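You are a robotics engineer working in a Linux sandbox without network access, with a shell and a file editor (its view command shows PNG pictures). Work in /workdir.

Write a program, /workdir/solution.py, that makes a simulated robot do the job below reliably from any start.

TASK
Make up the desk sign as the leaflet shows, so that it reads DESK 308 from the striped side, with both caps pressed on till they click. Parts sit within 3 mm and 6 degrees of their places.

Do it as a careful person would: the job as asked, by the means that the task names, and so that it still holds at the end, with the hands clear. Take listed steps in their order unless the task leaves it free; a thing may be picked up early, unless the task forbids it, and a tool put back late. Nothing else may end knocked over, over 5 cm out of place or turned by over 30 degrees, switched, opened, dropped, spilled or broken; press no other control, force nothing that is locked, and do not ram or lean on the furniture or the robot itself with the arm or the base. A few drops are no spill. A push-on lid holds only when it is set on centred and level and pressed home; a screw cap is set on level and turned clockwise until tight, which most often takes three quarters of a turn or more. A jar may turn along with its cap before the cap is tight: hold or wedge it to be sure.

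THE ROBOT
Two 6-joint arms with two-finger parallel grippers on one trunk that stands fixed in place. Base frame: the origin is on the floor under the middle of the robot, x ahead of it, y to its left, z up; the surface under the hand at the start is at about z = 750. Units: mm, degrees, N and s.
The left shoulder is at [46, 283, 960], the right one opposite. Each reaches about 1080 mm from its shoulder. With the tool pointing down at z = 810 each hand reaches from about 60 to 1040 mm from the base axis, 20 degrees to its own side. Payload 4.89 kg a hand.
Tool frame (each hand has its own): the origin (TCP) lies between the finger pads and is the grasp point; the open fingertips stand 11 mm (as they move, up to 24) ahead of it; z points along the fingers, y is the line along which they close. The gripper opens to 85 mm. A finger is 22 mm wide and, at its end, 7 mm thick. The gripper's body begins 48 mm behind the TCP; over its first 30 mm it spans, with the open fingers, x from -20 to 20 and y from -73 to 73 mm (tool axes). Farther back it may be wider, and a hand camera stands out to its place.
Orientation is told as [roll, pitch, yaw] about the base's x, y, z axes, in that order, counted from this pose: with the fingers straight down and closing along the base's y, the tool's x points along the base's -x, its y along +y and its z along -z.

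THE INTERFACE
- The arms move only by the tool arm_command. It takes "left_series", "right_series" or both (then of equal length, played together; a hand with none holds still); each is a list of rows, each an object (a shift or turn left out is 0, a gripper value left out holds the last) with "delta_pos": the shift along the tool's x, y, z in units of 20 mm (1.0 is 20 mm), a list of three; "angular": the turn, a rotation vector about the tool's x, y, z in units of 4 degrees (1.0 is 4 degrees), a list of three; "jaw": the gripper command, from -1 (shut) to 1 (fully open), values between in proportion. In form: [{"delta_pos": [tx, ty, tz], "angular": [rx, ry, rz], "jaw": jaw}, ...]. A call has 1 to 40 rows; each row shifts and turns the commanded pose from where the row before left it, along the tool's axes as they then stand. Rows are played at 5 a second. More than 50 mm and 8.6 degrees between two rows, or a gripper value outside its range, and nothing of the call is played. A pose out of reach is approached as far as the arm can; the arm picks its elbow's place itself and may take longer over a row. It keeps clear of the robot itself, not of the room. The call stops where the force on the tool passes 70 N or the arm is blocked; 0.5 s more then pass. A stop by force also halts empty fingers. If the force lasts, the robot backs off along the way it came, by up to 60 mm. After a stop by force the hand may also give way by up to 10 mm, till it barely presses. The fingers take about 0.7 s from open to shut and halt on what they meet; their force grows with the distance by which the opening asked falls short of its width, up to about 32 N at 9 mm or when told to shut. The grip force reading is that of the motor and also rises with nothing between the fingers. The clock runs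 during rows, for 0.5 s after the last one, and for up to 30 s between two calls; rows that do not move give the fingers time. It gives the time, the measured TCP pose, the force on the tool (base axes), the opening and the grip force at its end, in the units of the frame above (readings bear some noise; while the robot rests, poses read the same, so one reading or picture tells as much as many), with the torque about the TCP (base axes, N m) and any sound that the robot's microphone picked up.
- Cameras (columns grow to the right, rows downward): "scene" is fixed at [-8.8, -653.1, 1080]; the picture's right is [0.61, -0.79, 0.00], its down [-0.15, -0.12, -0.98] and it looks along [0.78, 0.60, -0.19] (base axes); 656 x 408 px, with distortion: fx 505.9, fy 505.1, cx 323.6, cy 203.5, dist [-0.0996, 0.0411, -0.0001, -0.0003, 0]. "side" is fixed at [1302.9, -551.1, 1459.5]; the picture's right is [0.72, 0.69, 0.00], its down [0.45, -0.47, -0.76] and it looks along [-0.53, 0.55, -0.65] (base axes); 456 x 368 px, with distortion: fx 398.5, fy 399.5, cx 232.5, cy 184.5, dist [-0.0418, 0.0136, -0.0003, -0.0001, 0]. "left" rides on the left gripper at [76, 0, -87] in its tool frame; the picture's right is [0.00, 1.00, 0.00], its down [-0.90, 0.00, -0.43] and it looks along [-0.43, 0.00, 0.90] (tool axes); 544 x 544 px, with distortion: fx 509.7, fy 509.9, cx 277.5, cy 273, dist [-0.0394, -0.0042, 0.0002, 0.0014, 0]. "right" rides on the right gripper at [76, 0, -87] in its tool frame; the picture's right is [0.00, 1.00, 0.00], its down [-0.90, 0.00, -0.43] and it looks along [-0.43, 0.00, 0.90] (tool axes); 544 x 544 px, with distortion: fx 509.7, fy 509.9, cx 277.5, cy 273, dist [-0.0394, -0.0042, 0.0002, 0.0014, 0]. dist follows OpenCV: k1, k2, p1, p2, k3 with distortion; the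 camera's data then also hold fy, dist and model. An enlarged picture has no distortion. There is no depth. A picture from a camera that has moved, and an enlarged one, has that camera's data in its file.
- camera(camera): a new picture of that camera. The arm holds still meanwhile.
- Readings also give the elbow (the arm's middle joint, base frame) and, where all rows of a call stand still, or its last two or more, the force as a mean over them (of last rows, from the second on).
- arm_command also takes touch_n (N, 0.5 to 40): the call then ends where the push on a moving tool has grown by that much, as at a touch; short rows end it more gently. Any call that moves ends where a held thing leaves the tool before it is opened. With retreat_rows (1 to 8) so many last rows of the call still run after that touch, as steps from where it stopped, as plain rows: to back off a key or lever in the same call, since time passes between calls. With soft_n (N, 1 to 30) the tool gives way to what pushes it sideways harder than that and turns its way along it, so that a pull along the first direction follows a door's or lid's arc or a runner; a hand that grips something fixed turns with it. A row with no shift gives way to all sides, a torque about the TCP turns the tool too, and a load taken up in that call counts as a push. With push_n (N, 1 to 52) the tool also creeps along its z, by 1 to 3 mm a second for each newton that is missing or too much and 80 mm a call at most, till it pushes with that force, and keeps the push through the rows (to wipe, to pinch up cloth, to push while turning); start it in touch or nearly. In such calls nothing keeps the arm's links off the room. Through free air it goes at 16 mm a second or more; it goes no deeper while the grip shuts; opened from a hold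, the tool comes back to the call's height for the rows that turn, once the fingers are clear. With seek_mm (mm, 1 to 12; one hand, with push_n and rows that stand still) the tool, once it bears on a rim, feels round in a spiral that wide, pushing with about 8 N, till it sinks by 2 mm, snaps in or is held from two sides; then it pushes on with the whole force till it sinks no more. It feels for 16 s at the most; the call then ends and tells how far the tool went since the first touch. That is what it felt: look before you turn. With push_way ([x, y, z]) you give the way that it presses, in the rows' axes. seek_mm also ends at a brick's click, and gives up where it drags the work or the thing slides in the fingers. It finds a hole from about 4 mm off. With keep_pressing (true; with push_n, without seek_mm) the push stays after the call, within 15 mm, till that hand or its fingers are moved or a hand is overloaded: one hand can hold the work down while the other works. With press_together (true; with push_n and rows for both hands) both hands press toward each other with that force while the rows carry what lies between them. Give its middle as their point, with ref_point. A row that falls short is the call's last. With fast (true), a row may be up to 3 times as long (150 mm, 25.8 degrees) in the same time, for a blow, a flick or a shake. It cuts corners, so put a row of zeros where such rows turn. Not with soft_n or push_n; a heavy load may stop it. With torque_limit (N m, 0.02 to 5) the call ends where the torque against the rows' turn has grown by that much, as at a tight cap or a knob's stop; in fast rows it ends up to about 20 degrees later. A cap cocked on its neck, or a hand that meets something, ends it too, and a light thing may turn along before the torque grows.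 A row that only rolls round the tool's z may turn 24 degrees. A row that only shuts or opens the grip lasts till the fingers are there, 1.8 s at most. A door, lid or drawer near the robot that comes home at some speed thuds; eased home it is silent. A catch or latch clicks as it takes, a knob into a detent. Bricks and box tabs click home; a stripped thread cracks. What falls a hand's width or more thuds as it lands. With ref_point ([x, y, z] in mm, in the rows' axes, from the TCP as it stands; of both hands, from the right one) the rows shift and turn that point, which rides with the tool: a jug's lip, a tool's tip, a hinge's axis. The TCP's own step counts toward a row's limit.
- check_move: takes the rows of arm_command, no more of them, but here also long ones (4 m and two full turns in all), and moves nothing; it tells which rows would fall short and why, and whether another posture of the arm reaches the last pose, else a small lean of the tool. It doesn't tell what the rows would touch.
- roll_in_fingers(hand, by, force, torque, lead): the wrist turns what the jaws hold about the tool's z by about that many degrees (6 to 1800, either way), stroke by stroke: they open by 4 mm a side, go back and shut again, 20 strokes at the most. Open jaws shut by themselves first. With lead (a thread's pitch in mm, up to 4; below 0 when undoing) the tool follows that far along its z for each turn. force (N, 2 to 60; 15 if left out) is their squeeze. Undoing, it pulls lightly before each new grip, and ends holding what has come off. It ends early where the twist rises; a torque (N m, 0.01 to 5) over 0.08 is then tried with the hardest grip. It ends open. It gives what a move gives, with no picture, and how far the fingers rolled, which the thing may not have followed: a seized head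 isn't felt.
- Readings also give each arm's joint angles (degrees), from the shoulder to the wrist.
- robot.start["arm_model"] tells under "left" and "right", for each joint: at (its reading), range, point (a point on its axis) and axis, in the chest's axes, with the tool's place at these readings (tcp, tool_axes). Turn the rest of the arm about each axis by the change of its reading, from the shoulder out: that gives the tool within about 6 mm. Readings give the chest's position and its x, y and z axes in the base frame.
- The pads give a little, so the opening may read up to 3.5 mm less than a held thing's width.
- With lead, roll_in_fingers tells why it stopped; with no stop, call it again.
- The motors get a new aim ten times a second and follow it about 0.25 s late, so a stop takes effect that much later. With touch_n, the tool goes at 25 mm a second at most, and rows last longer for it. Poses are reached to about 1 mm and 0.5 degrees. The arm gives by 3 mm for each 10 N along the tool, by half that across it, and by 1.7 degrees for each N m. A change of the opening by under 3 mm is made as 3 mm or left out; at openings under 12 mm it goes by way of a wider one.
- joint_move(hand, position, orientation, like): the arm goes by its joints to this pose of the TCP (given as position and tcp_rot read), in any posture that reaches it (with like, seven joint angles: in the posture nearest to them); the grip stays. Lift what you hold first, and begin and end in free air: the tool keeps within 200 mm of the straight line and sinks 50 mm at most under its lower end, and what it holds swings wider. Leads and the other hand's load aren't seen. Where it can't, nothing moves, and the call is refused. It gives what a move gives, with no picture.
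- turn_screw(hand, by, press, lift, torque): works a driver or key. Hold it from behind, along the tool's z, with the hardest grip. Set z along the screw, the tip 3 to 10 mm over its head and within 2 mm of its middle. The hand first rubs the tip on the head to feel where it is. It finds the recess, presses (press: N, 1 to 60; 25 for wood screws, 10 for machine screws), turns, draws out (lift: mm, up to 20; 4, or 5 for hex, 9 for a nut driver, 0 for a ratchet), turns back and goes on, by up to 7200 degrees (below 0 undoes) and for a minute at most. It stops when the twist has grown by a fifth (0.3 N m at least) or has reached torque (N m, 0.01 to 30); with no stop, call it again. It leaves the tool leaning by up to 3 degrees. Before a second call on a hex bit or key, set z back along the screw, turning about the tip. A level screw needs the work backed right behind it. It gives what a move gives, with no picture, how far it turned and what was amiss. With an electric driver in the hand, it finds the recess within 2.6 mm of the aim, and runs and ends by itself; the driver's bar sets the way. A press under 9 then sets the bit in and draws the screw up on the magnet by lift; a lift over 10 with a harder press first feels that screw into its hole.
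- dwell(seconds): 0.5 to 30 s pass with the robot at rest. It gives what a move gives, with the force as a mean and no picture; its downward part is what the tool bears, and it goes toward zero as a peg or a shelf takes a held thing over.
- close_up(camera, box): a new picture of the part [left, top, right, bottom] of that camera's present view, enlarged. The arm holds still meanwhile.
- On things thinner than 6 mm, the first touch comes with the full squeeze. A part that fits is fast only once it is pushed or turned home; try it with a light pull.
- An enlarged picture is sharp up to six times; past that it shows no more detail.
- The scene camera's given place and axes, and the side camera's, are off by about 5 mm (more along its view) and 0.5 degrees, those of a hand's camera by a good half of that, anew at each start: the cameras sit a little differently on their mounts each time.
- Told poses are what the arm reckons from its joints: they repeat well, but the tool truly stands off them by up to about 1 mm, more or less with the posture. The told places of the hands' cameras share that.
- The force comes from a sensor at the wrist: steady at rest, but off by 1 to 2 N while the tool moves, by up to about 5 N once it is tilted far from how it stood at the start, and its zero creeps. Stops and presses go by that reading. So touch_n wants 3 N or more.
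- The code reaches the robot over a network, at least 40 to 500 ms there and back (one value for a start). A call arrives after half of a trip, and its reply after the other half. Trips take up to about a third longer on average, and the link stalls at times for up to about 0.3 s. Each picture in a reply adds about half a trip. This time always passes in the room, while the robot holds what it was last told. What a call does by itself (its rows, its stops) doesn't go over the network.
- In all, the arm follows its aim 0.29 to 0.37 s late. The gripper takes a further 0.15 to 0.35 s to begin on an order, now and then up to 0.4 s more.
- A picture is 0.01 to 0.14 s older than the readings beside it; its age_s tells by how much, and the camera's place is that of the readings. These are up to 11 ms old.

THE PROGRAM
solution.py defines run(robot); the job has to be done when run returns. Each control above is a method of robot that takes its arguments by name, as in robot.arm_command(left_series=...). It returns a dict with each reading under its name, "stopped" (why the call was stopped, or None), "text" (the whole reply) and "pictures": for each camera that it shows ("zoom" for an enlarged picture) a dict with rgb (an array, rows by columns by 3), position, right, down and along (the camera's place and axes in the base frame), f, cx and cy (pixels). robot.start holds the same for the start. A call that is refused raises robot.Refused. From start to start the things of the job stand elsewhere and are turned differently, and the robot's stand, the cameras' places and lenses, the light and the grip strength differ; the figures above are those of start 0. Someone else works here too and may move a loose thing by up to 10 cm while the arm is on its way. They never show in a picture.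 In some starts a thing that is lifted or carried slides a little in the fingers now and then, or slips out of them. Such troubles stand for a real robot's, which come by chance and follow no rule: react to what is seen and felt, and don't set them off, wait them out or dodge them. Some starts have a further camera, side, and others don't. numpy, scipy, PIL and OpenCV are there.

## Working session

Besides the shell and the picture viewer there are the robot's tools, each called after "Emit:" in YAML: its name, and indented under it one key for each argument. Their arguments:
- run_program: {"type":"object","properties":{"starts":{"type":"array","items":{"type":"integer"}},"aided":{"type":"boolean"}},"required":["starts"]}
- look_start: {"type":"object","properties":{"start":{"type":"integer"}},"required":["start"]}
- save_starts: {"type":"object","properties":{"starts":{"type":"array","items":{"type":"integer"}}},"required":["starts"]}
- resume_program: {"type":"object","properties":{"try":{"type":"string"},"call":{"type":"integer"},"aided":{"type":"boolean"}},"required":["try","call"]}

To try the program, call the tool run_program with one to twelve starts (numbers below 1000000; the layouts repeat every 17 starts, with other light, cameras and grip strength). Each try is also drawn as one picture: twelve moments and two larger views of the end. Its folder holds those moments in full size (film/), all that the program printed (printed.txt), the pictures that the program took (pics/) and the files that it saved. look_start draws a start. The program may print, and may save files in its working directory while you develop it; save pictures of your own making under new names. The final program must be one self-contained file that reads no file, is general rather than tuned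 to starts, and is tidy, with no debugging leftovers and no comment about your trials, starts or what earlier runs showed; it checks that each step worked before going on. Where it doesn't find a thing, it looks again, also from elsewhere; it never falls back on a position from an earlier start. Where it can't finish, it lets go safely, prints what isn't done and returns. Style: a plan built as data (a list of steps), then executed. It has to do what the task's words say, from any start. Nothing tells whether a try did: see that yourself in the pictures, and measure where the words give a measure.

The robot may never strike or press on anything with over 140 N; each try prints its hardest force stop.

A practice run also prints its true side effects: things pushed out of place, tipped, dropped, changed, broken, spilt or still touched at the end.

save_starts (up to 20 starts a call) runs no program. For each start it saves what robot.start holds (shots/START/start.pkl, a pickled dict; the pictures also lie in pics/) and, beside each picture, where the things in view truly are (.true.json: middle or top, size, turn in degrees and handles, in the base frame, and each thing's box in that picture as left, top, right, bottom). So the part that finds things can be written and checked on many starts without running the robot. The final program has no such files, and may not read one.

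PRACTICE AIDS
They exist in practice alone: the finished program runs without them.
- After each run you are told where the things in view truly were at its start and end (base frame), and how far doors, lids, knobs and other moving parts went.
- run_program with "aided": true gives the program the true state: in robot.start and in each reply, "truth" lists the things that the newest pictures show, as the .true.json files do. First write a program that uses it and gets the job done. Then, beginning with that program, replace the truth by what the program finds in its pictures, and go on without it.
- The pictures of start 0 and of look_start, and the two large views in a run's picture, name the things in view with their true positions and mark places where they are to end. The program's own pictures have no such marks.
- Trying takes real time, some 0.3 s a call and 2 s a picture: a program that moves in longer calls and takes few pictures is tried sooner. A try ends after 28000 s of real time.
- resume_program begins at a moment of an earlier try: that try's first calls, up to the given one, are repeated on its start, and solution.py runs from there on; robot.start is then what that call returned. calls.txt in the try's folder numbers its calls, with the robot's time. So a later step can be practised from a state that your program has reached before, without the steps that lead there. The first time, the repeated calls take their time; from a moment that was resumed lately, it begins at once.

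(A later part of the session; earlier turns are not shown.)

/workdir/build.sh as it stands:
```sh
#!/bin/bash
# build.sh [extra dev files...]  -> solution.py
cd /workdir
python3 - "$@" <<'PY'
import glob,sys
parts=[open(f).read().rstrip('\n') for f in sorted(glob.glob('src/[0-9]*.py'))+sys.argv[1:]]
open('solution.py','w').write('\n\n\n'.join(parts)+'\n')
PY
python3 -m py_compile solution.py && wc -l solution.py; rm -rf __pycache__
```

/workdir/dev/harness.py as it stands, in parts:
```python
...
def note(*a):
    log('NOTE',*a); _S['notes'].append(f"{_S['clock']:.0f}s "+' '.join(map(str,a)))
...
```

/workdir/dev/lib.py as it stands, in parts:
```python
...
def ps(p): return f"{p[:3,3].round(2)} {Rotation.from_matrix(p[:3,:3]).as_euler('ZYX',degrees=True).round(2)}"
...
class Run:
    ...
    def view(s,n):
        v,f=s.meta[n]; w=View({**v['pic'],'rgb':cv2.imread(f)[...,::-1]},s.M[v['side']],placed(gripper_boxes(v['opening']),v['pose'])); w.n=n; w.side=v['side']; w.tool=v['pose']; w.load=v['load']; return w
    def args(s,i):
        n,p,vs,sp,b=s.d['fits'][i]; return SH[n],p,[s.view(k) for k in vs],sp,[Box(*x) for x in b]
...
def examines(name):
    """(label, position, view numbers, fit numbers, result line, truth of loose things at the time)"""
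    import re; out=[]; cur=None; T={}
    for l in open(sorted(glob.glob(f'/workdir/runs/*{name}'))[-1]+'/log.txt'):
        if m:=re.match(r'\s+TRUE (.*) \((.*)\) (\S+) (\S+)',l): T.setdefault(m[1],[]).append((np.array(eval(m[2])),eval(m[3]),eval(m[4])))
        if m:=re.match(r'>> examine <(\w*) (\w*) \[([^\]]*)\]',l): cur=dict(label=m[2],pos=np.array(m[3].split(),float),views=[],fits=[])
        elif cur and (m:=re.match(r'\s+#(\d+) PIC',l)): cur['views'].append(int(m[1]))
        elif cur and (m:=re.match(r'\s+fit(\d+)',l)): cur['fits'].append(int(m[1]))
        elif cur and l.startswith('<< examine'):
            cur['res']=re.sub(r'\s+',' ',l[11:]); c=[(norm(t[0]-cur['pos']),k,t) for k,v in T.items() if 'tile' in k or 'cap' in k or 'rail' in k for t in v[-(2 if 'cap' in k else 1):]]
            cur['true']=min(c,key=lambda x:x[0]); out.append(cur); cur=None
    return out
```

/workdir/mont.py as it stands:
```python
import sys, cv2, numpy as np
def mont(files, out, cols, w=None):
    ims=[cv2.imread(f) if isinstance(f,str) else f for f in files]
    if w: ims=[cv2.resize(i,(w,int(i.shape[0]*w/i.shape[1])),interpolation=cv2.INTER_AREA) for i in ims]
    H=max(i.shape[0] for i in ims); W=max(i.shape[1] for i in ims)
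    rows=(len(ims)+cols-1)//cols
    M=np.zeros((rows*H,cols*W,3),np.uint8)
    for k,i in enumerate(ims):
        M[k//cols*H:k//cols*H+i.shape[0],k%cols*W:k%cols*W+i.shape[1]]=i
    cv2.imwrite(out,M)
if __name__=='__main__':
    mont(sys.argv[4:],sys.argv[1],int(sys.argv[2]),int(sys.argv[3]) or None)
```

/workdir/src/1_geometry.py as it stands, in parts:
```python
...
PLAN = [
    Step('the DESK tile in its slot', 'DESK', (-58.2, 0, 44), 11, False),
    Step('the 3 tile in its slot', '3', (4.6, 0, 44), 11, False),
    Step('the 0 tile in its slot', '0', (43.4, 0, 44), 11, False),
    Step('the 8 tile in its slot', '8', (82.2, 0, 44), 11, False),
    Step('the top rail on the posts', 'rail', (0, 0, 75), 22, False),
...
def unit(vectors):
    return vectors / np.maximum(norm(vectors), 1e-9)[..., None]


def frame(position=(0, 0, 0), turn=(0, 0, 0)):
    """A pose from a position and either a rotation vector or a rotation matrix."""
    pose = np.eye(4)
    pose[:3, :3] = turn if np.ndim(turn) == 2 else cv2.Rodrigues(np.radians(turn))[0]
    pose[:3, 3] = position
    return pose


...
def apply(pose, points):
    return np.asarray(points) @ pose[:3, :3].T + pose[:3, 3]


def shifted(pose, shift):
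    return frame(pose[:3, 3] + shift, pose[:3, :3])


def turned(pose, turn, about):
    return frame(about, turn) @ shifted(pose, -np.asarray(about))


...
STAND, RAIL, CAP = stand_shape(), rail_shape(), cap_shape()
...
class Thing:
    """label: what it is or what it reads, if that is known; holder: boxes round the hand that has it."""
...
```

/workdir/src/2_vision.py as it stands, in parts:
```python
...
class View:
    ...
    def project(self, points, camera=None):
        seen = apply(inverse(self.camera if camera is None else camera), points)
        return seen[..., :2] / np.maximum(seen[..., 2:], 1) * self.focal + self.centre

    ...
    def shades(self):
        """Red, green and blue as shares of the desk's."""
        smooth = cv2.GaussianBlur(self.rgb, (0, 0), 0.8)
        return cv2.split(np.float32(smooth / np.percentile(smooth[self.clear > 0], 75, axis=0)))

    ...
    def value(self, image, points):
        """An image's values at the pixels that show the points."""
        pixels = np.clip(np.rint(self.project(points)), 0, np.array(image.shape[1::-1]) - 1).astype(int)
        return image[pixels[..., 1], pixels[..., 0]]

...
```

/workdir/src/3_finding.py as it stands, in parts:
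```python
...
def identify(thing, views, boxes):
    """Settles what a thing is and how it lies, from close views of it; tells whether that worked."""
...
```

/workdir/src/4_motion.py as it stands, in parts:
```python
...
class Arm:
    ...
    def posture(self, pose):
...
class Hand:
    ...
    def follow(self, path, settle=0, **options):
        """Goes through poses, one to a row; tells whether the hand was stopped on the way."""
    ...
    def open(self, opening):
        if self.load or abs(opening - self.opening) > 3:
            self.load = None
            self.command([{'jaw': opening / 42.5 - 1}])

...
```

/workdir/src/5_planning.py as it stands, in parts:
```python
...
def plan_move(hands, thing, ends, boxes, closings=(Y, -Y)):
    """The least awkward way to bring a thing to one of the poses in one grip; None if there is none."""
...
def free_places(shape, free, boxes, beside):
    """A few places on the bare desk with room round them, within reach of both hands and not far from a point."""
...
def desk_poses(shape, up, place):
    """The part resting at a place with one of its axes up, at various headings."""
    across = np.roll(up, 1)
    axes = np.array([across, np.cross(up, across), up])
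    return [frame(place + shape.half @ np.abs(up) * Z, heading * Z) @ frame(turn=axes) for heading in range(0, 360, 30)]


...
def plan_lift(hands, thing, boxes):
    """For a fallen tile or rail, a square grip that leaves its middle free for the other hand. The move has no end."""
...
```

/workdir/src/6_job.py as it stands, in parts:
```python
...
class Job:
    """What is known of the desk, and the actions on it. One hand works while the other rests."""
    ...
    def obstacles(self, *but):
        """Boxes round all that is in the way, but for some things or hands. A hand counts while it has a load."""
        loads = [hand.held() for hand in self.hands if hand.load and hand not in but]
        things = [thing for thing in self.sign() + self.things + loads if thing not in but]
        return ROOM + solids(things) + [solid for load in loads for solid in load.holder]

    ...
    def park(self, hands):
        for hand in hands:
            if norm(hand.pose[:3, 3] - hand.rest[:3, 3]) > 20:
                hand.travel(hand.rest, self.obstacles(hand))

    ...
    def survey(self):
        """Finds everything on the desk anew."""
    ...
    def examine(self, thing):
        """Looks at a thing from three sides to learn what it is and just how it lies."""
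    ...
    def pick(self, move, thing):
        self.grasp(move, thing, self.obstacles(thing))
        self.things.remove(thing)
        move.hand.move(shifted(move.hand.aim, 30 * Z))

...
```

```bash
cd /workdir && grep -n "NOTE" runs/022_start35/log.txt | sed -n '/DROP rail/,$p' | cut -c1-50 | tr '\n' '|'; echo; grep -n "TRUE post cap\|TRUE top rail" runs/022_start35/log.txt | cut -c1-80 | sed 's/  */ /g' | tr '\n' '|'
```

```text
1151:NOTE DROP rail [ 475. -312.  881.]|1152:NOTE TROUBLE in insert dropped for test|1250:NOTE drag|1277:NOTE drag|1303:NOTE drag|1370:NOTE STEP rail ok|1406:NOTE DROP cap [ 489. -194.  881.]|1407:NOTE TROUBLE in insert dropped for test|1555:NOTE STEP cap ok|1634:NOTE TROUBLE in advance the cap was not found|1816:NOTE TROUBLE in advance the cap was not found|1974:NOTE TROUBLE in advance the cap was not found|2097:NOTE TROUBLE in advance the cap was not found|2257:NOTE TROUBLE in advance the cap was not found|2454:NOTE TROUBLE in advance the cap was not found|2455:NOTE STEP cap FAILED|
10: TRUE top rail (795.0, 7.0, 757.0) -120.0 0|11: TRUE post cap (777.0, -195.0, 758.0) 0.0 0|12: TRUE post cap (843.0, -198.0, 758.0) 122.0 0|1142: TRUE top rail (795.0, 8.0, 787.0) -120.0 0|1146: TRUE top rail (476.0, -314.0, 863.0) 112.0 0|1149: TRUE top rail (476.0, -314.0, 757.0) 113.0 0|1247: TRUE top rail (476.0, -343.0, 757.0) 113.0 0|1274: TRUE top rail (487.0, -369.0, 757.0) 113.0 0|1300: TRUE top rail (487.0, -399.0, 757.0) 113.0 0|1333: TRUE top rail (486.0, -399.0, 786.0) 113.0 0|1337: TRUE top rail (450.0, -249.0, 929.0) 113.0 0|1346: TRUE top rail (527.0, -291.0, 862.0) 112.0 0|1349: TRUE top rail (527.0, -291.0, 850.0) 112.0 0|1352: TRUE top rail (527.0, -291.0, 850.0) 113.0 0|1354: TRUE top rail (527.0, -291.0, 825.0) 113.0 0|1395: TRUE post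 cap (777.0, -195.0, 788.0) 0.0 0|1399: TRUE post cap (488.0, -194.0, 863.0) 23.0 0|1400: TRUE post cap (843.0, -198.0, 758.0) 122.0 0|1402: TRUE post cap (468.0, -202.0, 770.0) -145.0 1|1404: TRUE post cap (468.0, -202.0, 770.0) -146.0 0|1405: TRUE post cap (843.0, -198.0, 758.0) 122.0 0|1496: TRUE post cap (843.0, -199.0, 758.0) 122.0 0|1499: TRUE post cap (468.0, -202.0, 770.0) -146.0 0|1500: TRUE post cap (843.0, -199.0, 788.0) 122.0 0|1504: TRUE post cap (463.0, -139.0, 863.0) 144.0 0|1505: TRUE post cap (468.0, -202.0, 770.0) -146.0 0|1515: TRUE post cap (484.0, -189.0, 863.0) 144.0 0|1518: TRUE post cap (485.0, -189.0, 851.0) 144.0 0|1520: TRUE post cap (468.0, -202.0, 770.0) -146.0 0|1521: TRUE post cap (485.0, -189.0, 851.0) 144.0 1|1523: TRUE post cap (485.0, -189.0, 851.0) 144.0 0|1525: TRUE post cap (468.0, -202.0, 770.0) -146.0 0|1526: TRUE post cap (485.0, -189.0, 841.0) 144.0 0|1549: TRUE post cap (485.0, -189.0, 840.0) 144.0 1|1551: TRUE post cap (468.0, -202.0, 770.0) -146.0 0|1552: TRUE post cap (485.0, -189.0, 840.0) 144.0 0|
```

```bash
cd /workdir && W=150 dev/lg 022_start35 1407 2455 | grep "<< examine\|survey cpu\|fit.*CAP.*\[4[4-9][0-9]" | sed 's/cpu.*//; s/<< examine//; s/\[0 0 0\]//' | cut -c1-110 | tr '\n' '|' | cut -c1-4000
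```

```text
1456:<< survey |1471: fit367 CAP [686 688] [483.2 -190.3 841.6][-67.5 -0 -1 ] d [-0.6 -1.2 1.8] [-1 -0 0.2] sup 0.15 0.13 n 10|1472: fit368 CAP [686 688] [481.3 -185.9 841.8][-68 15.2 -3.1] d [-5.3 -1.2 -2 ] [-3.1 15.2 0.1] sup 0.14 0.11|1483: True <CAP cap [843 -199.8 757.8]> |1507: fit372 CAP [705] [463.6 -139.8 863.5][-157.8 0.2 0.1] d [-0 0.2 1 ] [-0 -0 0] sup 1.00 0.89 n 22|1508: fit373 CAP [705] [463.5 -139.6 863.5][-157.8 0.2 0.1] d [-0 0.1 4 ] [-0 -0 0] sup 0.77 0.46 n 22|1509: fit374 CAP [705] [463.2 -138.9 857.9][-157.8 0.2 0.1] d [-0 -0.7 1.4] [-0 -0 0] sup 0.13 0.12 n 23|1510: fit375 CAP [705] [463.9 -140.6 851.4][-157.8 0.2 0.1] d [0 1.2 -2.2] [-0 -0 0] sup 0.17 0.17 n 36|1511: fit376 CAP [705] [463.1 -138.5 849.1][-157.8 0.2 0.1] d [0 -1.2 -1.4] [-0 -0 0] sup 0.14 0.07 n 29|1512: fit377 CAP [705] [463.3 -139.2 846 ][-157.8 0.2 0.1] d [0 -0.4 -1.5] [-0 -0 0] sup 0.17 0.02 n 29|1539: fit380 CAP [716 718] [484.7 -190.2 841.7][-67.9 0.5 -0.4] d [0 0.1 2 ] [-0.4 0.5 -0.2] sup 0.97 0.94 n 1|1576: False < [627.5 112.9 782.7]> |1594: False < [605.4 127.7 776.9]> |1612: False < [637.8 189.8 765.7]> |1633: False < [882 -407.1 777.3]> |1685:<< survey |1721: False < [674.9 210.1 775.3]> |1741: False < [628.3 116 778.5]> |1759: False < [730.9 600 770.3]> |1778: False < [970.7 -91.5 806.2]> |1797: False < [1205.3 505.7 770.7]> |1815: False < [1203.1 404.9 772.3]> |1864:<< survey |1900: False < [628.7 111.6 782.8]> |1918: False < [676.2 213.2 778.8]> |1937: False < [864 -479.2 779.2]> |1955: False < [1154.1 -564.3 756.5]> |1973: False < [860.7 -408.5 803 ]> |2023:<< survey |2059: False < [626.9 112.6 782.4]> |2077: False < [675.3 213.4 775.5]> |2096: False < [1127.4 -593.6 764.8]> |2147:<< survey |2183: False < [675.4 212.2 778 ]> |2201: False < [627.9 114.5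 778 ]> |2219: False < [772.4 600.8 768.2]> |2238: False < [821.4 -468.7 792.8]> |2256: False < [869.8 -375.8 761.2]> |2308:<< survey |2344: False < [675.6 213.6 778.5]> |2362: False < [627.9 112.7 783.2]> |2381: False < [1154.9 -446.7 756.8]> |2399: False < [1155.3 -533.1 756 ]> |2417: False < [880.8 -405.4 779.6]> |2435: False < [851.8 -357.4 787.6]> |2453: False < [849.1 -458.8 763.1]> |
```

```bash
cd /workdir && cat dev/lib.py dev/ed.py && cat > dev/x_rail.py <<'EOF'
# experiment: turn the rail on its side, over, and on its other side, examining it each time
def work(self):
    self.survey()
    step=PLAN[4]
    rail=next(t for t in self.things if t.shape is RAIL)
    self.examine(rail); note('RAIL start',ps(rail.pose))
    for up in (Y,-Z,-Y):
        try:
            boxes=self.obstacles(rail); move=None
            for place in free_places(RAIL,self.free,boxes,rail.position):
                move=move or plan_move(self.hands,rail,desk_poses(RAIL,up,place),boxes,(Y,-Y,Z,-Z))
            if not move:
                move=plan_lift(self.hands,rail,boxes) if rail.pose[2,2]<0.9 else None
            note('plan',up,move is not None)
        except Trouble as e: note(e)
        # roll it by brute force: grip from above, turn the wrist about the rail's axis, let go just over the desk
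        move=plan_move(self.hands,rail,[rail.pose],boxes,(Y,-Y) if abs(rail.pose[2,1])<0.7 else (Z,-Z))
        hand=move.hand; self.pick(move,rail)
        held=hand.held().pose
        axis=held[:3,0]
        goal=turned(hand.aim,55*axis,held[:3,3]); goal=shifted(goal,25*Z)
        hand.move(shifted(hand.aim,25*Z)); hand.move(goal)
        hand.open(60); hand.follow([],settle=6); hand.move(hand.aim@frame(-60*Z))
        self.survey()
        rail=next(t for t in self.things if t.shape is RAIL)
        self.examine(rail); note('RAIL now',ps(rail.pose))
        self.examine(rail); note('RAIL now',ps(rail.pose))
    self.park(self.hands)
Job.work=work
EOF
```

```text
import glob,json,pickle,sys,os
sys.path.insert(0,'/workdir')
from mont import mont
for f in sorted(glob.glob('/workdir/src/[0-9]*.py')): exec(compile(open(f).read(),f,'exec'),globals())
np.set_printoptions(suppress=True,precision=2,linewidth=200)
def loadpic(path):
    j=json.load(open(path[:-4]+'.json')); j['rgb']=cv2.imread(path)[...,::-1]; return j
def draw(view,fits):
    im=np.ascontiguousarray(view.rgb[...,::-1]).astype(np.uint8)
    for f in fits:
        for t in f.traces:
            if t.view is view:
                for a,h in zip(view.project(apply(f.pose,t.points)),t.hits(f.pose)): cv2.circle(im,tuple(int(round(c*16)) for c in a),14,(0,255,0) if h else (0,0,255),-1,cv2.LINE_AA,4)
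    return im
def ps(p): return f"{p[:3,3].round(2)} {Rotation.from_matrix(p[:3,:3]).as_euler('ZYX',degrees=True).round(2)}"
def load_survey(s):
    d=pickle.load(open(sorted(glob.glob(f'/workdir/runs/*_start{s}/survey.pkl'))[-1],'rb'))
    M={'left':np.eye(4),'right':np.eye(4)}; T={}
    vs=[]
    for v in d['views']:
        w=View(v['pic'],M[v['side']],placed(gripper_boxes(v['opening']),v['pose'])); w.side=v['side']; vs.append(w)
        for t in (v['truth'] or [])+d['truth']: T[(t['name'],tuple(t['centre']))]=t
    return vs,M,list(T.values())
NAMES={'word tile':'DESK','number three tile':'3','number zero tile':'0','number eight tile':'8','number five tile':'5','number six tile':'6','top rail':'rail','post cap':'cap'}
def truth_things(T):
    th=[]
    for t in T:
        P=frame(t['centre'],t['yaw']*Z)
        if t['name'] in NAMES: th.append(Thing(shape_of(NAMES[t['name']]),shifted(P,-.25*Z*(t['name']=='post cap')),NAMES[t['name']]))
        if t['name']=='sign stand': th.append(Thing(STAND,shifted(P,-45*Z),'stand'))
        if t['name']=='word tile': th.append(Thing(list(BLOCK_SLOTS)[0],shifted(P,-34*Z),'block'))
        if t['name']=='number zero tile': th.append(Thing(list(BLOCK_SLOTS)[1],P@frame((-55,0,-34)),'block'))
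    return th
def fake_hands(s=0):
    class R: pass
    r=R(); r.start=pickle.load(open(f'/workdir/shots/{s}/start.pkl','rb'))
    return [Hand(r,'left'),Hand(r,'right')]
def lean(p): return round(np.degrees(np.arccos(min(1,-p[2,2]))))
SH={'STAND':STAND,'RAIL':RAIL,'CAP':CAP,'WORD':WORD_TILE,'DIGIT':DIGIT_TILE}
class Run:
    def __init__(s,name):
        s.dir=sorted(glob.glob(f'/workdir/runs/*{name}'))[-1]; s.d=pickle.load(open(s.dir+'/dump.pkl','rb'))
        fs=sorted(glob.glob(s.dir+'/pics/*zoom.png'),key=lambda f:int(os.path.basename(f).split('_')[0])); s.meta={v['n']:(v,f) for v,f in zip(s.d['views'],fs)}; s.M=s.d['mounts']
    def view(s,n):
        v,f=s.meta[n]; w=View({**v['pic'],'rgb':cv2.imread(f)[...,::-1]},s.M[v['side']],placed(gripper_boxes(v['opening']),v['pose'])); w.n=n; w.side=v['side']; w.tool=v['pose']; w.load=v['load']; return w
    def args(s,i):
        n,p,vs,sp,b=s.d['fits'][i]; return SH[n],p,[s.view(k) for k in vs],sp,[Box(*x) for x in b]
def surveys(name):
    r=Run(name); return [[r.view(n) for n in g] for g in sorted(set(tuple(f[2]) for f in r.d['fits'] if len(f[2])>=12))]
def truth_log(name):
    import re; out=[]; n=0
    for l in open(sorted(glob.glob(f'/workdir/runs/*{name}'))[-1]+'/log.txt'):
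        if m:=re.match(r'\s+#(\d+)',l): n=int(m[1])
        if m:=re.match(r'\s+TRUE (.*) \((.*)\) (\S+) (\S+)',l): out.append((n,m[1],np.array(eval(m[2])),eval(m[3]),eval(m[4])))
    return out
def fake_leaflet(s,T):
    t=[(t['centre'],t['yaw']) for t in T if 'leaf' in t['name']]
    c,y=t[0] if t else {2:((1152,246,883),-90),10:((1146,330,883),-85),16:((1135,340,883),-88)}[s]
    return Thing(Shape([box((-232,-6,-150),(232,150,152))]),frame(c,y*Z)@frame(-30*Y,-25*X),'leaflet')
def examines(name):
    """(label, position, view numbers, fit numbers, result line, truth of loose things at the time)"""
    import re; out=[]; cur=None; T={}
    for l in open(sorted(glob.glob(f'/workdir/runs/*{name}'))[-1]+'/log.txt'):
        if m:=re.match(r'\s+TRUE (.*) \((.*)\) (\S+) (\S+)',l): T.setdefault(m[1],[]).append((np.array(eval(m[2])),eval(m[3]),eval(m[4])))
        if m:=re.match(r'>> examine <(\w*) (\w*) \[([^\]]*)\]',l): cur=dict(label=m[2],pos=np.array(m[3].split(),float),views=[],fits=[])
        elif cur and (m:=re.match(r'\s+#(\d+) PIC',l)): cur['views'].append(int(m[1]))
        elif cur and (m:=re.match(r'\s+fit(\d+)',l)): cur['fits'].append(int(m[1]))
        elif cur and l.startswith('<< examine'):
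            cur['res']=re.sub(r'\s+',' ',l[11:]); c=[(norm(t[0]-cur['pos']),k,t) for k,v in T.items() if 'tile' in k or 'cap' in k or 'rail' in k for t in v[-(2 if 'cap' in k else 1):]]
            cur['true']=min(c,key=lambda x:x[0]); out.append(cur); cur=None
    return out
def sub(p,a,b,new):
    s=open(p).read(); i=s.index(a); j=s.index(b,i) if b else len(s); open(p,'w').write(s[:i]+new+s[j:])
def rep(p,a,b):
    s=open(p).read(); assert a in s,a; open(p,'w').write(s.replace(a,b))
G,V,F,M,P,J=['/workdir/src/'+n+'.py' for n in ('1_geometry','2_vision','3_finding','4_motion','5_planning','6_job')]
```

```bash
cd /workdir && cat > dev/x_rail.py <<'EOF'
# experiment: roll the rail over in quarter turns, examining it each time
def work(self):
    self.survey()
    rail=next(t for t in self.things if t.shape is RAIL)
    self.examine(rail); note('RAIL start',ps(rail.pose))
    way=rail.pose[:3,0].copy()
    for k in range(3):
        boxes=self.obstacles(rail)
        move=plan_move(self.hands,rail,[rail.pose],boxes,(Y,-Y) if abs(rail.pose[2,1])<0.7 else (Z,-Z))
        hand=move.hand; self.pick(move,rail)
        hand.move(shifted(hand.aim,30*Z))
        held=hand.held().pose
        if k==0 and hand.arm.posture(turned(hand.aim,55*way,held[:3,3])).slack<hand.arm.posture(turned(hand.aim,-55*way,held[:3,3])).slack: way=-way
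        hand.move(turned(hand.aim,58*way,held[:3,3]))
        hand.open(60); hand.follow([],settle=6); hand.move(hand.aim@frame(-60*Z))
        self.survey()
        rail=next(t for t in self.things if t.shape is RAIL)
        self.examine(rail); note('RAIL now',ps(rail.pose))
        self.examine(rail); note('RAIL now',ps(rail.pose))
    self.park(self.hands)
Job.work=work
EOF
./build.sh dev/x_rail.py dev/harness.py
```

```text
1812 solution.py
```

Emit:
run_program:
  starts: [40,43,46,47]
  aided: true

```text
start 40: the program ran to its end; ended at 484 s after 233 calls; force stops 0; side effects: none; picture: runs/023_start40/film.png
truly, at the start (base frame, mm): sign stand middle [651.0, 33.0, 795.0], turned 120.0 degrees; word tile middle [806.0, -273.0, 784.0], turned -75.0 degrees; number three tile middle [825.0, -345.0, 784.0], turned -75.0 degrees; number zero tile middle [880.0, 147.0, 784.0], turned -103.0 degrees; number eight tile middle [904.0, 254.0, 784.0], turned -103.0 degrees; top rail middle [810.0, 302.0, 757.0], turned -96.0 degrees; post cap middle [687.0, -337.0, 758.0], turned 82.0 degrees; post cap middle [662.0, -170.0, 758.0], turned -131.0 degrees; number six tile middle [787.0, -200.0, 784.0], turned -75.0 degrees; slotted block middle [806.0, -273.0, 759.0], turned -75.0 degrees; number five tile middle [892.0, 201.0, 784.0], turned -103.0 degrees; slotted block middle [892.0, 201.0, 759.0], turned -103.0 degrees
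truly, at the end (base frame, mm): sign stand middle [651.0, 33.0, 795.0], turned 120.0 degrees; word tile middle [806.0, -273.0, 784.0], turned -75.0 degrees; number three tile middle [825.0, -345.0, 784.0], turned -75.0 degrees; number zero tile middle [880.0, 147.0, 784.0], turned -103.0 degrees; number eight tile middle [904.0, 254.0, 784.0], turned -103.0 degrees; top rail middle [788.0, 305.0, 757.0], turned -96.0 degrees; post cap middle [687.0, -337.0, 758.0], turned 82.0 degrees; post cap middle [662.0, -170.0, 758.0], turned -131.0 degrees
Not done: the DESK tile in its slot, the 3 tile in its slot, the 0 tile in its slot, the 8 tile in its slot, the top rail on the posts, the left cap pressed on, the right cap pressed on

start 43: the program ran to its end; ended at 514 s after 237 calls; force stops 0; side effects: none; picture: runs/023_start43/film.png
truly, at the start (base frame, mm): sign stand middle [850.0, -61.0, 795.0], turned -171.0 degrees; word tile middle [851.0, -251.0, 784.0], turned -99.0 degrees; number three tile middle [839.0, -325.0, 784.0], turned -99.0 degrees; number zero tile middle [804.0, 253.0, 784.0], turned -103.0 degrees; number eight tile middle [829.0, 360.0, 784.0], turned -103.0 degrees; top rail middle [646.0, 69.0, 757.0], turned 7.0 degrees; post cap middle [960.0, -222.0, 758.0], turned -144.0 degrees; post cap middle [678.0, -267.0, 758.0], turned 7.0 degrees; number six tile middle [862.0, -177.0, 784.0], turned -99.0 degrees; slotted block middle [851.0, -251.0, 759.0], turned -99.0 degrees; number five tile middle [816.0, 306.0, 784.0], turned -103.0 degrees; slotted block middle [816.0, 306.0, 759.0], turned -103.0 degrees
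truly, at the end (base frame, mm): sign stand middle [850.0, -61.0, 795.0], turned -171.0 degrees; word tile middle [851.0, -251.0, 784.0], turned -99.0 degrees; number three tile middle [839.0, -325.0, 784.0], turned -99.0 degrees; number zero tile middle [804.0, 253.0, 784.0], turned -103.0 degrees; number eight tile middle [829.0, 360.0, 784.0], turned -103.0 degrees; top rail middle [643.0, 98.0, 757.0], turned 5.0 degrees; post cap middle [960.0, -222.0, 758.0], turned -144.0 degrees; post cap middle [678.0, -267.0, 758.0], turned 7.0 degrees
Not done: the DESK tile in its slot, the 3 tile in its slot, the 0 tile in its slot, the 8 tile in its slot, the top rail on the posts, the left cap pressed on, the right cap pressed on

start 46: the program ran to its end; ended at 175 s after 70 calls; force stops 0; side effects: none; picture: runs/023_start46/film.png
truly, at the start (base frame, mm): sign stand middle [837.0, 37.0, 795.0], turned -179.0 degrees; word tile middle [827.0, -223.0, 784.0], turned -109.0 degrees; number three tile middle [803.0, -294.0, 784.0], turned -109.0 degrees; number zero tile middle [814.0, 309.0, 784.0], turned -114.0 degrees; number eight tile middle [858.0, 410.0, 784.0], turned -114.0 degrees; top rail middle [667.0, 88.0, 757.0], turned 92.0 degrees; post cap middle [1019.0, -133.0, 758.0], turned 84.0 degrees; post cap middle [729.0, -146.0, 758.0], turned -52.0 degrees; slotted block middle [827.0, -223.0, 759.0], turned -109.0 degrees; number five tile middle [836.0, 359.0, 784.0], turned -114.0 degrees; number six tile middle [851.0, -152.0, 784.0], turned -109.0 degrees; slotted block middle [836.0, 359.0, 759.0], turned -114.0 degrees
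truly, at the end (base frame, mm): sign stand middle [837.0, 37.0, 795.0], turned -179.0 degrees; word tile middle [827.0, -223.0, 784.0], turned -109.0 degrees; number three tile middle [803.0, -294.0, 784.0], turned -109.0 degrees; number zero tile middle [814.0, 309.0, 784.0], turned -114.0 degrees; number eight tile middle [858.0, 410.0, 784.0], turned -114.0 degrees; top rail middle [685.0, 153.0, 757.0], turned 93.0 degrees; post cap middle [1019.0, -133.0, 758.0], turned 84.0 degrees; post cap middle [729.0, -146.0, 758.0], turned -52.0 degrees; number six tile middle [851.0, -152.0, 784.0], turned -109.0 degrees; number five tile middle [836.0, 359.0, 784.0], turned -114.0 degrees; slotted block middle [836.0, 359.0, 759.0], turned -114.0 degrees; slotted block middle [827.0, -223.0, 759.0], turned -109.0 degrees

start 47: the program ran to its end; ended at 534 s after 234 calls; force stops 0; side effects: none; picture: runs/023_start47/film.png
truly, at the start (base frame, mm): sign stand middle [890.0, -44.0, 795.0], turned 92.0 degrees; word tile middle [874.0, -366.0, 784.0], turned -94.0 degrees; number three tile middle [869.0, -441.0, 784.0], turned -94.0 degrees; number zero tile middle [835.0, 139.0, 784.0], turned -92.0 degrees; number eight tile middle [839.0, 249.0, 784.0], turned -92.0 degrees; top rail middle [683.0, -3.0, 757.0], turned -93.0 degrees; post cap middle [783.0, -117.0, 758.0], turned 51.0 degrees; post cap middle [774.0, 28.0, 758.0], turned -90.0 degrees; number six tile middle [879.0, -292.0, 784.0], turned -94.0 degrees; slotted block middle [874.0, -366.0, 759.0], turned -94.0 degrees; number five tile middle [837.0, 194.0, 784.0], turned -92.0 degrees; slotted block middle [837.0, 194.0, 759.0], turned -92.0 degrees
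truly, at the end (base frame, mm): 
Not done: the DESK tile in its slot, the 3 tile in its slot, the 0 tile in its slot, the 8 tile in its slot, the top rail on the posts, the left cap pressed on, the right cap pressed on
```

```bash
cd /workdir && dev/nt 023; cat > dev/t25.py <<'EOF'
from lib import *
ims=[]
for s in (40,43,47):
    name=f'023_start{s}'; r=Run(name)
    E=[e for e in examines(name) if e['label']=='rail']
    for e in E[::2]:
        print(s,e['views'],e['res'][:70],e['true'][2])
        for n in e['views']:
            v=r.view(n); c=v.project(e['pos'][None])[0].astype(int)
            im=np.uint8(v.rgb[...,::-1]); im=np.pad(im,((60,60),(60,60),(0,0)))[c[1]:c[1]+120,c[0]:c[0]+120]
            ims.append(cv2.resize(im,(100,100),interpolation=cv2.INTER_AREA))
rows=[np.hstack(ims[i:i+12]) for i in range(0,len(ims)-11,12)]
cv2.imwrite('/workdir/pics/m1.png',np.vstack(rows))
EOF
cd dev && python3 t25.py
```

```text
== 40
129s RAIL start [810.1 301.8 757 ][83.8 -0   0 ]|233s RAIL now [821.9 300.9 757 ][84.5 -0  -0 ]|243s RAIL now [821.9 300.9 757 ][84.5 -0   0 ]|351s RAIL now [785.6 305.1 758 ][ 84.1  -0  -90 ]|361s RAIL now [785.7 305  758 ][ 84.2  -0  -90 ]|469s RAIL now [787.8 304.7 757 ][83.8 -0  -0 ]|479s RAIL now [787.8 304.7 757 ][83.8 -0  -0 ]|END 484.1s undone 7|

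== 43
131s RAIL start [645.7  69.3 757 ][6.4 0  0 ]|250s RAIL now [644.3  81.2 757 ][ 7.9  0  -0 ]|260s RAIL now [644.2  81.2 757 ][7.9 0  0 ]|380s RAIL now [643.6  87.6 757 ][6.2 0  0 ]|390s RAIL now [643.5  87.7 757 ][6.2 0  0 ]|499s RAIL now [642.1  98.5 757 ][4.8 0  0 ]|509s RAIL now [642.2  98.7 757 ][4.8 0  0 ]|END 514.0s undone 7|

== 46
148s RAIL start [666.9  88.2 757 ][92.4 -0  -0 ]|175s grasp rail did not come between fingers|175s CRASH |  line 1516, in pick|  line 1506, in grasp|<run_path>.Trouble: rail did not come between fingers||END 174.6s undone 7|

== 47
145s RAIL start [683.2  -2.5 757 ][86.5 -0   0 ]|263s RAIL now [749.6  -8.4 758 ][ 85.7  -0  -90 ]|273s RAIL now [749.4  -8.4 758 ][ 85.7  -0  -90 ]|388s RAIL now [740.7  -8.1 757 ][88.4 -0  -0 ]|399s RAIL now [740.4  -8.1 757 ][88.4 -0   0 ]|518s RAIL now [745   -9.4 757 ][87.1 -0   0 ]|529s RAIL now [745.1  -9.5 757 ][87.1 -0   0 ]|END 534.2s undone 7|

40 [57, 59, 61] True <RAIL rail [810.1 301.8 757. ][83.8 -0. 0. ]> cpu 0.7  (array([810., 302., 757.]), -96.0, 0)
40 [114, 116, 118] True <RAIL rail [821.9 300.9 757. ][84.5 -0. 0. ]> cpu 0.6  (array([822., 301., 757.]), -96.0, 0)
40 [171, 173, 175] True <RAIL rail [785.7 305. 758. ][ 84.2 -0. -90. ]> cpu 0.6  (array([785., 305., 758.]), -96.0, 90)
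40 [228, 230, 232] True <RAIL rail [787.8 304.7 757. ][83.8 -0. -0. ]> cpu 0.6  (array([788., 305., 757.]), -96.0, 180)
43 [57, 59, 61] True <RAIL rail [645.7 69.3 757. ][6.4 0. 0. ]> cpu 0.7  (array([646.,  69., 757.]), 7.0, 0)
43 [116, 118, 120] True <RAIL rail [644.2 81.2 757. ][7.9 0. 0. ]> cpu 0.6  (array([645.,  81., 757.]), 8.0, 0)
43 [175, 177, 179] True <RAIL rail [643.5 87.7 757. ][6.2 0. 0. ]> cpu 0.6  (array([644.,  87., 757.]), 6.0, 0)
43 [232, 234, 236] True <RAIL rail [642.2 98.7 757. ][4.8 0. 0. ]> cpu 0.7  (array([643.,  98., 757.]), 5.0, 0)
47 [58, 60, 62] True <RAIL rail [683.2 -2.5 757. ][86.5 -0. 0. ]> cpu 0.7  (array([683.,  -3., 757.]), -93.0, 0)
47 [115, 117, 119] True <RAIL rail [749.4 -8.4 758. ][ 85.7 -0. -90. ]> cpu 0.6  (array([750.,  -9., 758.]), -94.0, 90)
47 [172, 174, 176] True <RAIL rail [740.4 -8.1 757. ][88.4 -0. 0. ]> cpu 0.7  (array([774.,  28., 758.]), -90.0, 0)
47 [229, 231, 233] True <RAIL rail [745.1 -9.5 757. ][87.1 -0. 0. ]> cpu 0.7  (array([774.,  28., 758.]), -89.0, 0)
```

```bash
cd /workdir && grep "TRUE top rail" runs/023_start47/log.txt | sed 's/  */ /g' | tr '\n' '|'; cat > dev/t25.py <<'EOF'
from lib import *
ims=[]
for s,ns in ((40,[57,59,61,171,173,175,228,230,232]),(47,[58,60,62,115,117,119,229,231,233])):
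    name=f'023_start{s}'; r=Run(name)
    E=[e for e in examines(name) if e['label']=='rail']
    for n in ns:
        e=next(e for e in E if n in e['views'])
        v=r.view(n); c=v.project(e['pos'][None])[0].astype(int)
        im=np.uint8(v.rgb[...,::-1]); im=np.pad(im,((60,60),(60,60),(0,0)))[c[1]+10:c[1]+110,c[0]+10:c[0]+110]
        ims.append(cv2.resize(im,(140,140),interpolation=cv2.INTER_CUBIC))
rows=[np.hstack(ims[i:i+9]) for i in range(0,len(ims),9)]
cv2.imwrite('/workdir/pics/m1.png',np.vstack(rows))
EOF
cd dev && python3 t25.py
```

```text
 TRUE top rail (683.0, -3.0, 757.0) -93.0 0| TRUE top rail (683.0, -3.0, 757.0) -94.0 0| TRUE top rail (683.0, -3.0, 787.0) -94.0 0| TRUE top rail (683.0, -3.0, 816.0) -94.0 0| TRUE top rail (683.0, -3.0, 816.0) -94.0 58| TRUE top rail (750.0, -9.0, 758.0) -94.0 90| TRUE top rail (749.0, -9.0, 758.0) -94.0 90| TRUE top rail (749.0, -9.0, 787.0) -94.0 90| TRUE top rail (749.0, -9.0, 817.0) -94.0 90| TRUE top rail (749.0, -9.0, 818.0) -94.0 148| TRUE top rail (740.0, -9.0, 757.0) -91.0 180| TRUE top rail (740.0, -9.0, 787.0) -92.0 180| TRUE top rail (740.0, -9.0, 817.0) -92.0 180| TRUE top rail (740.0, -9.0, 818.0) -93.0 122|
```

View /workdir/pics/m1.png

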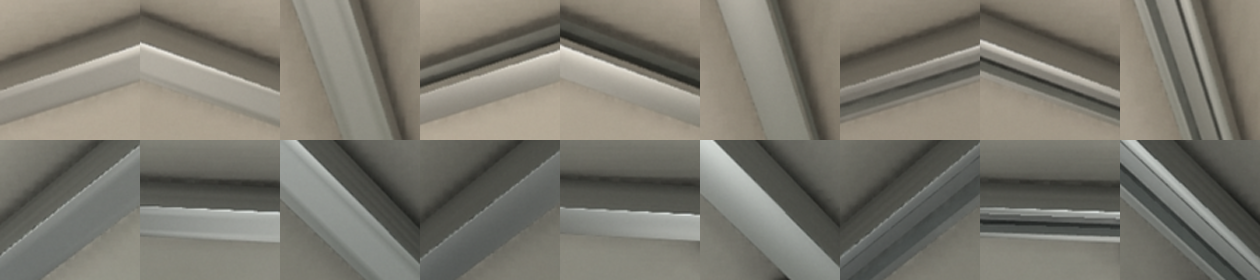

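```bash
cd /workdir && cat > dev/t26.py <<'EOF'
from lib import *
for s in (40,43,46,47):
    name=f'023_start{s}'; r=Run(name)
    for e in [e for e in examines(name) if e['label']=='rail'][::2]:
        sh,p,vs,sp,b=r.args(e['fits'][0]); t=Thing(RAIL,p,'rail'); identify(t,vs,b)
        out=[]
        for v in vs:
            for end in (-1,1):
                f=end*t.pose[:3,2]@unit(v.eye-t.position)
                if f>0.2:
                    y=np.arange(-6,6.1,.5); pts=np.stack(np.broadcast_arrays(np.arange(-90,91,4.)[:,None],y,7*end),-1)
                    prof=np.median(v.value(v.shades[1],apply(t.pose,pts)),axis=0)
                    out.append(f'{end:+d} f{f:.2f} {prof[abs(y)<3.6].min()/np.median(prof[abs(y)>4]):.2f} {np.divide(*np.percentile(prof,(4,70))):.2f}')
        print(s,e['views'][0],ps(t.pose)[-22:],out)
EOF
cd dev && python3 t26.py
```

```text
40 57  ] [83.75 -0.    0.  ] ['+1 f0.74 0.95 0.94', '+1 f0.74 1.01 0.88', '+1 f0.74 1.06 0.92']
40 114  ] [84.49 -0.    0.  ] ['+1 f0.74 0.93 0.94', '+1 f0.74 0.99 0.88', '+1 f0.74 1.07 0.92']
40 171 [ 84.17  -0.   -90.  ] ['+1 f0.62 0.55 0.53', '+1 f0.60 0.53 0.56']
40 228  ] [83.83 -0.   -0.  ] ['+1 f0.74 0.56 0.62', '+1 f0.74 0.44 0.47', '+1 f0.74 0.63 0.65']
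43 57 7.  ] [6.38 0.   0.  ] ['+1 f0.74 0.90 0.94', '+1 f0.74 0.97 0.93', '+1 f0.74 0.96 0.83']
43 116 7.  ] [7.86 0.   0.  ] ['+1 f0.74 0.91 0.94', '+1 f0.74 0.98 0.92', '+1 f0.74 0.95 0.84']
43 175 7.  ] [6.21 0.   0.  ] ['+1 f0.74 0.90 0.95', '+1 f0.74 0.98 0.95', '+1 f0.74 0.95 0.84']
43 232 7.  ] [4.81 0.   0.  ] ['+1 f0.74 0.90 0.94', '+1 f0.74 0.99 0.97', '+1 f0.74 0.95 0.83']
46 57  ] [92.43 -0.   -0.  ] ['+1 f0.74 1.05 0.84', '+1 f0.74 1.00 0.85', '+1 f0.74 0.97 0.94']
47 58 7.  ] [86.5 -0.   0. ] ['+1 f0.73 0.96 0.98', '+1 f0.73 1.01 0.91', '+1 f0.74 1.07 0.83']
47 115 [ 85.72  -0.   -90.  ] ['+1 f0.47 0.98 0.88', '+1 f0.68 0.95 0.78', '+1 f0.41 0.99 0.92']
47 172  ] [88.42 -0.    0.  ] ['+1 f0.73 0.74 0.82', '+1 f0.73 0.38 0.47', '+1 f0.73 0.49 0.54']
47 229 7.  ] [87.1 -0.   0. ] ['+1 f0.73 0.72 0.81', '+1 f0.73 0.39 0.51', '+1 f0.73 0.50 0.52']
```

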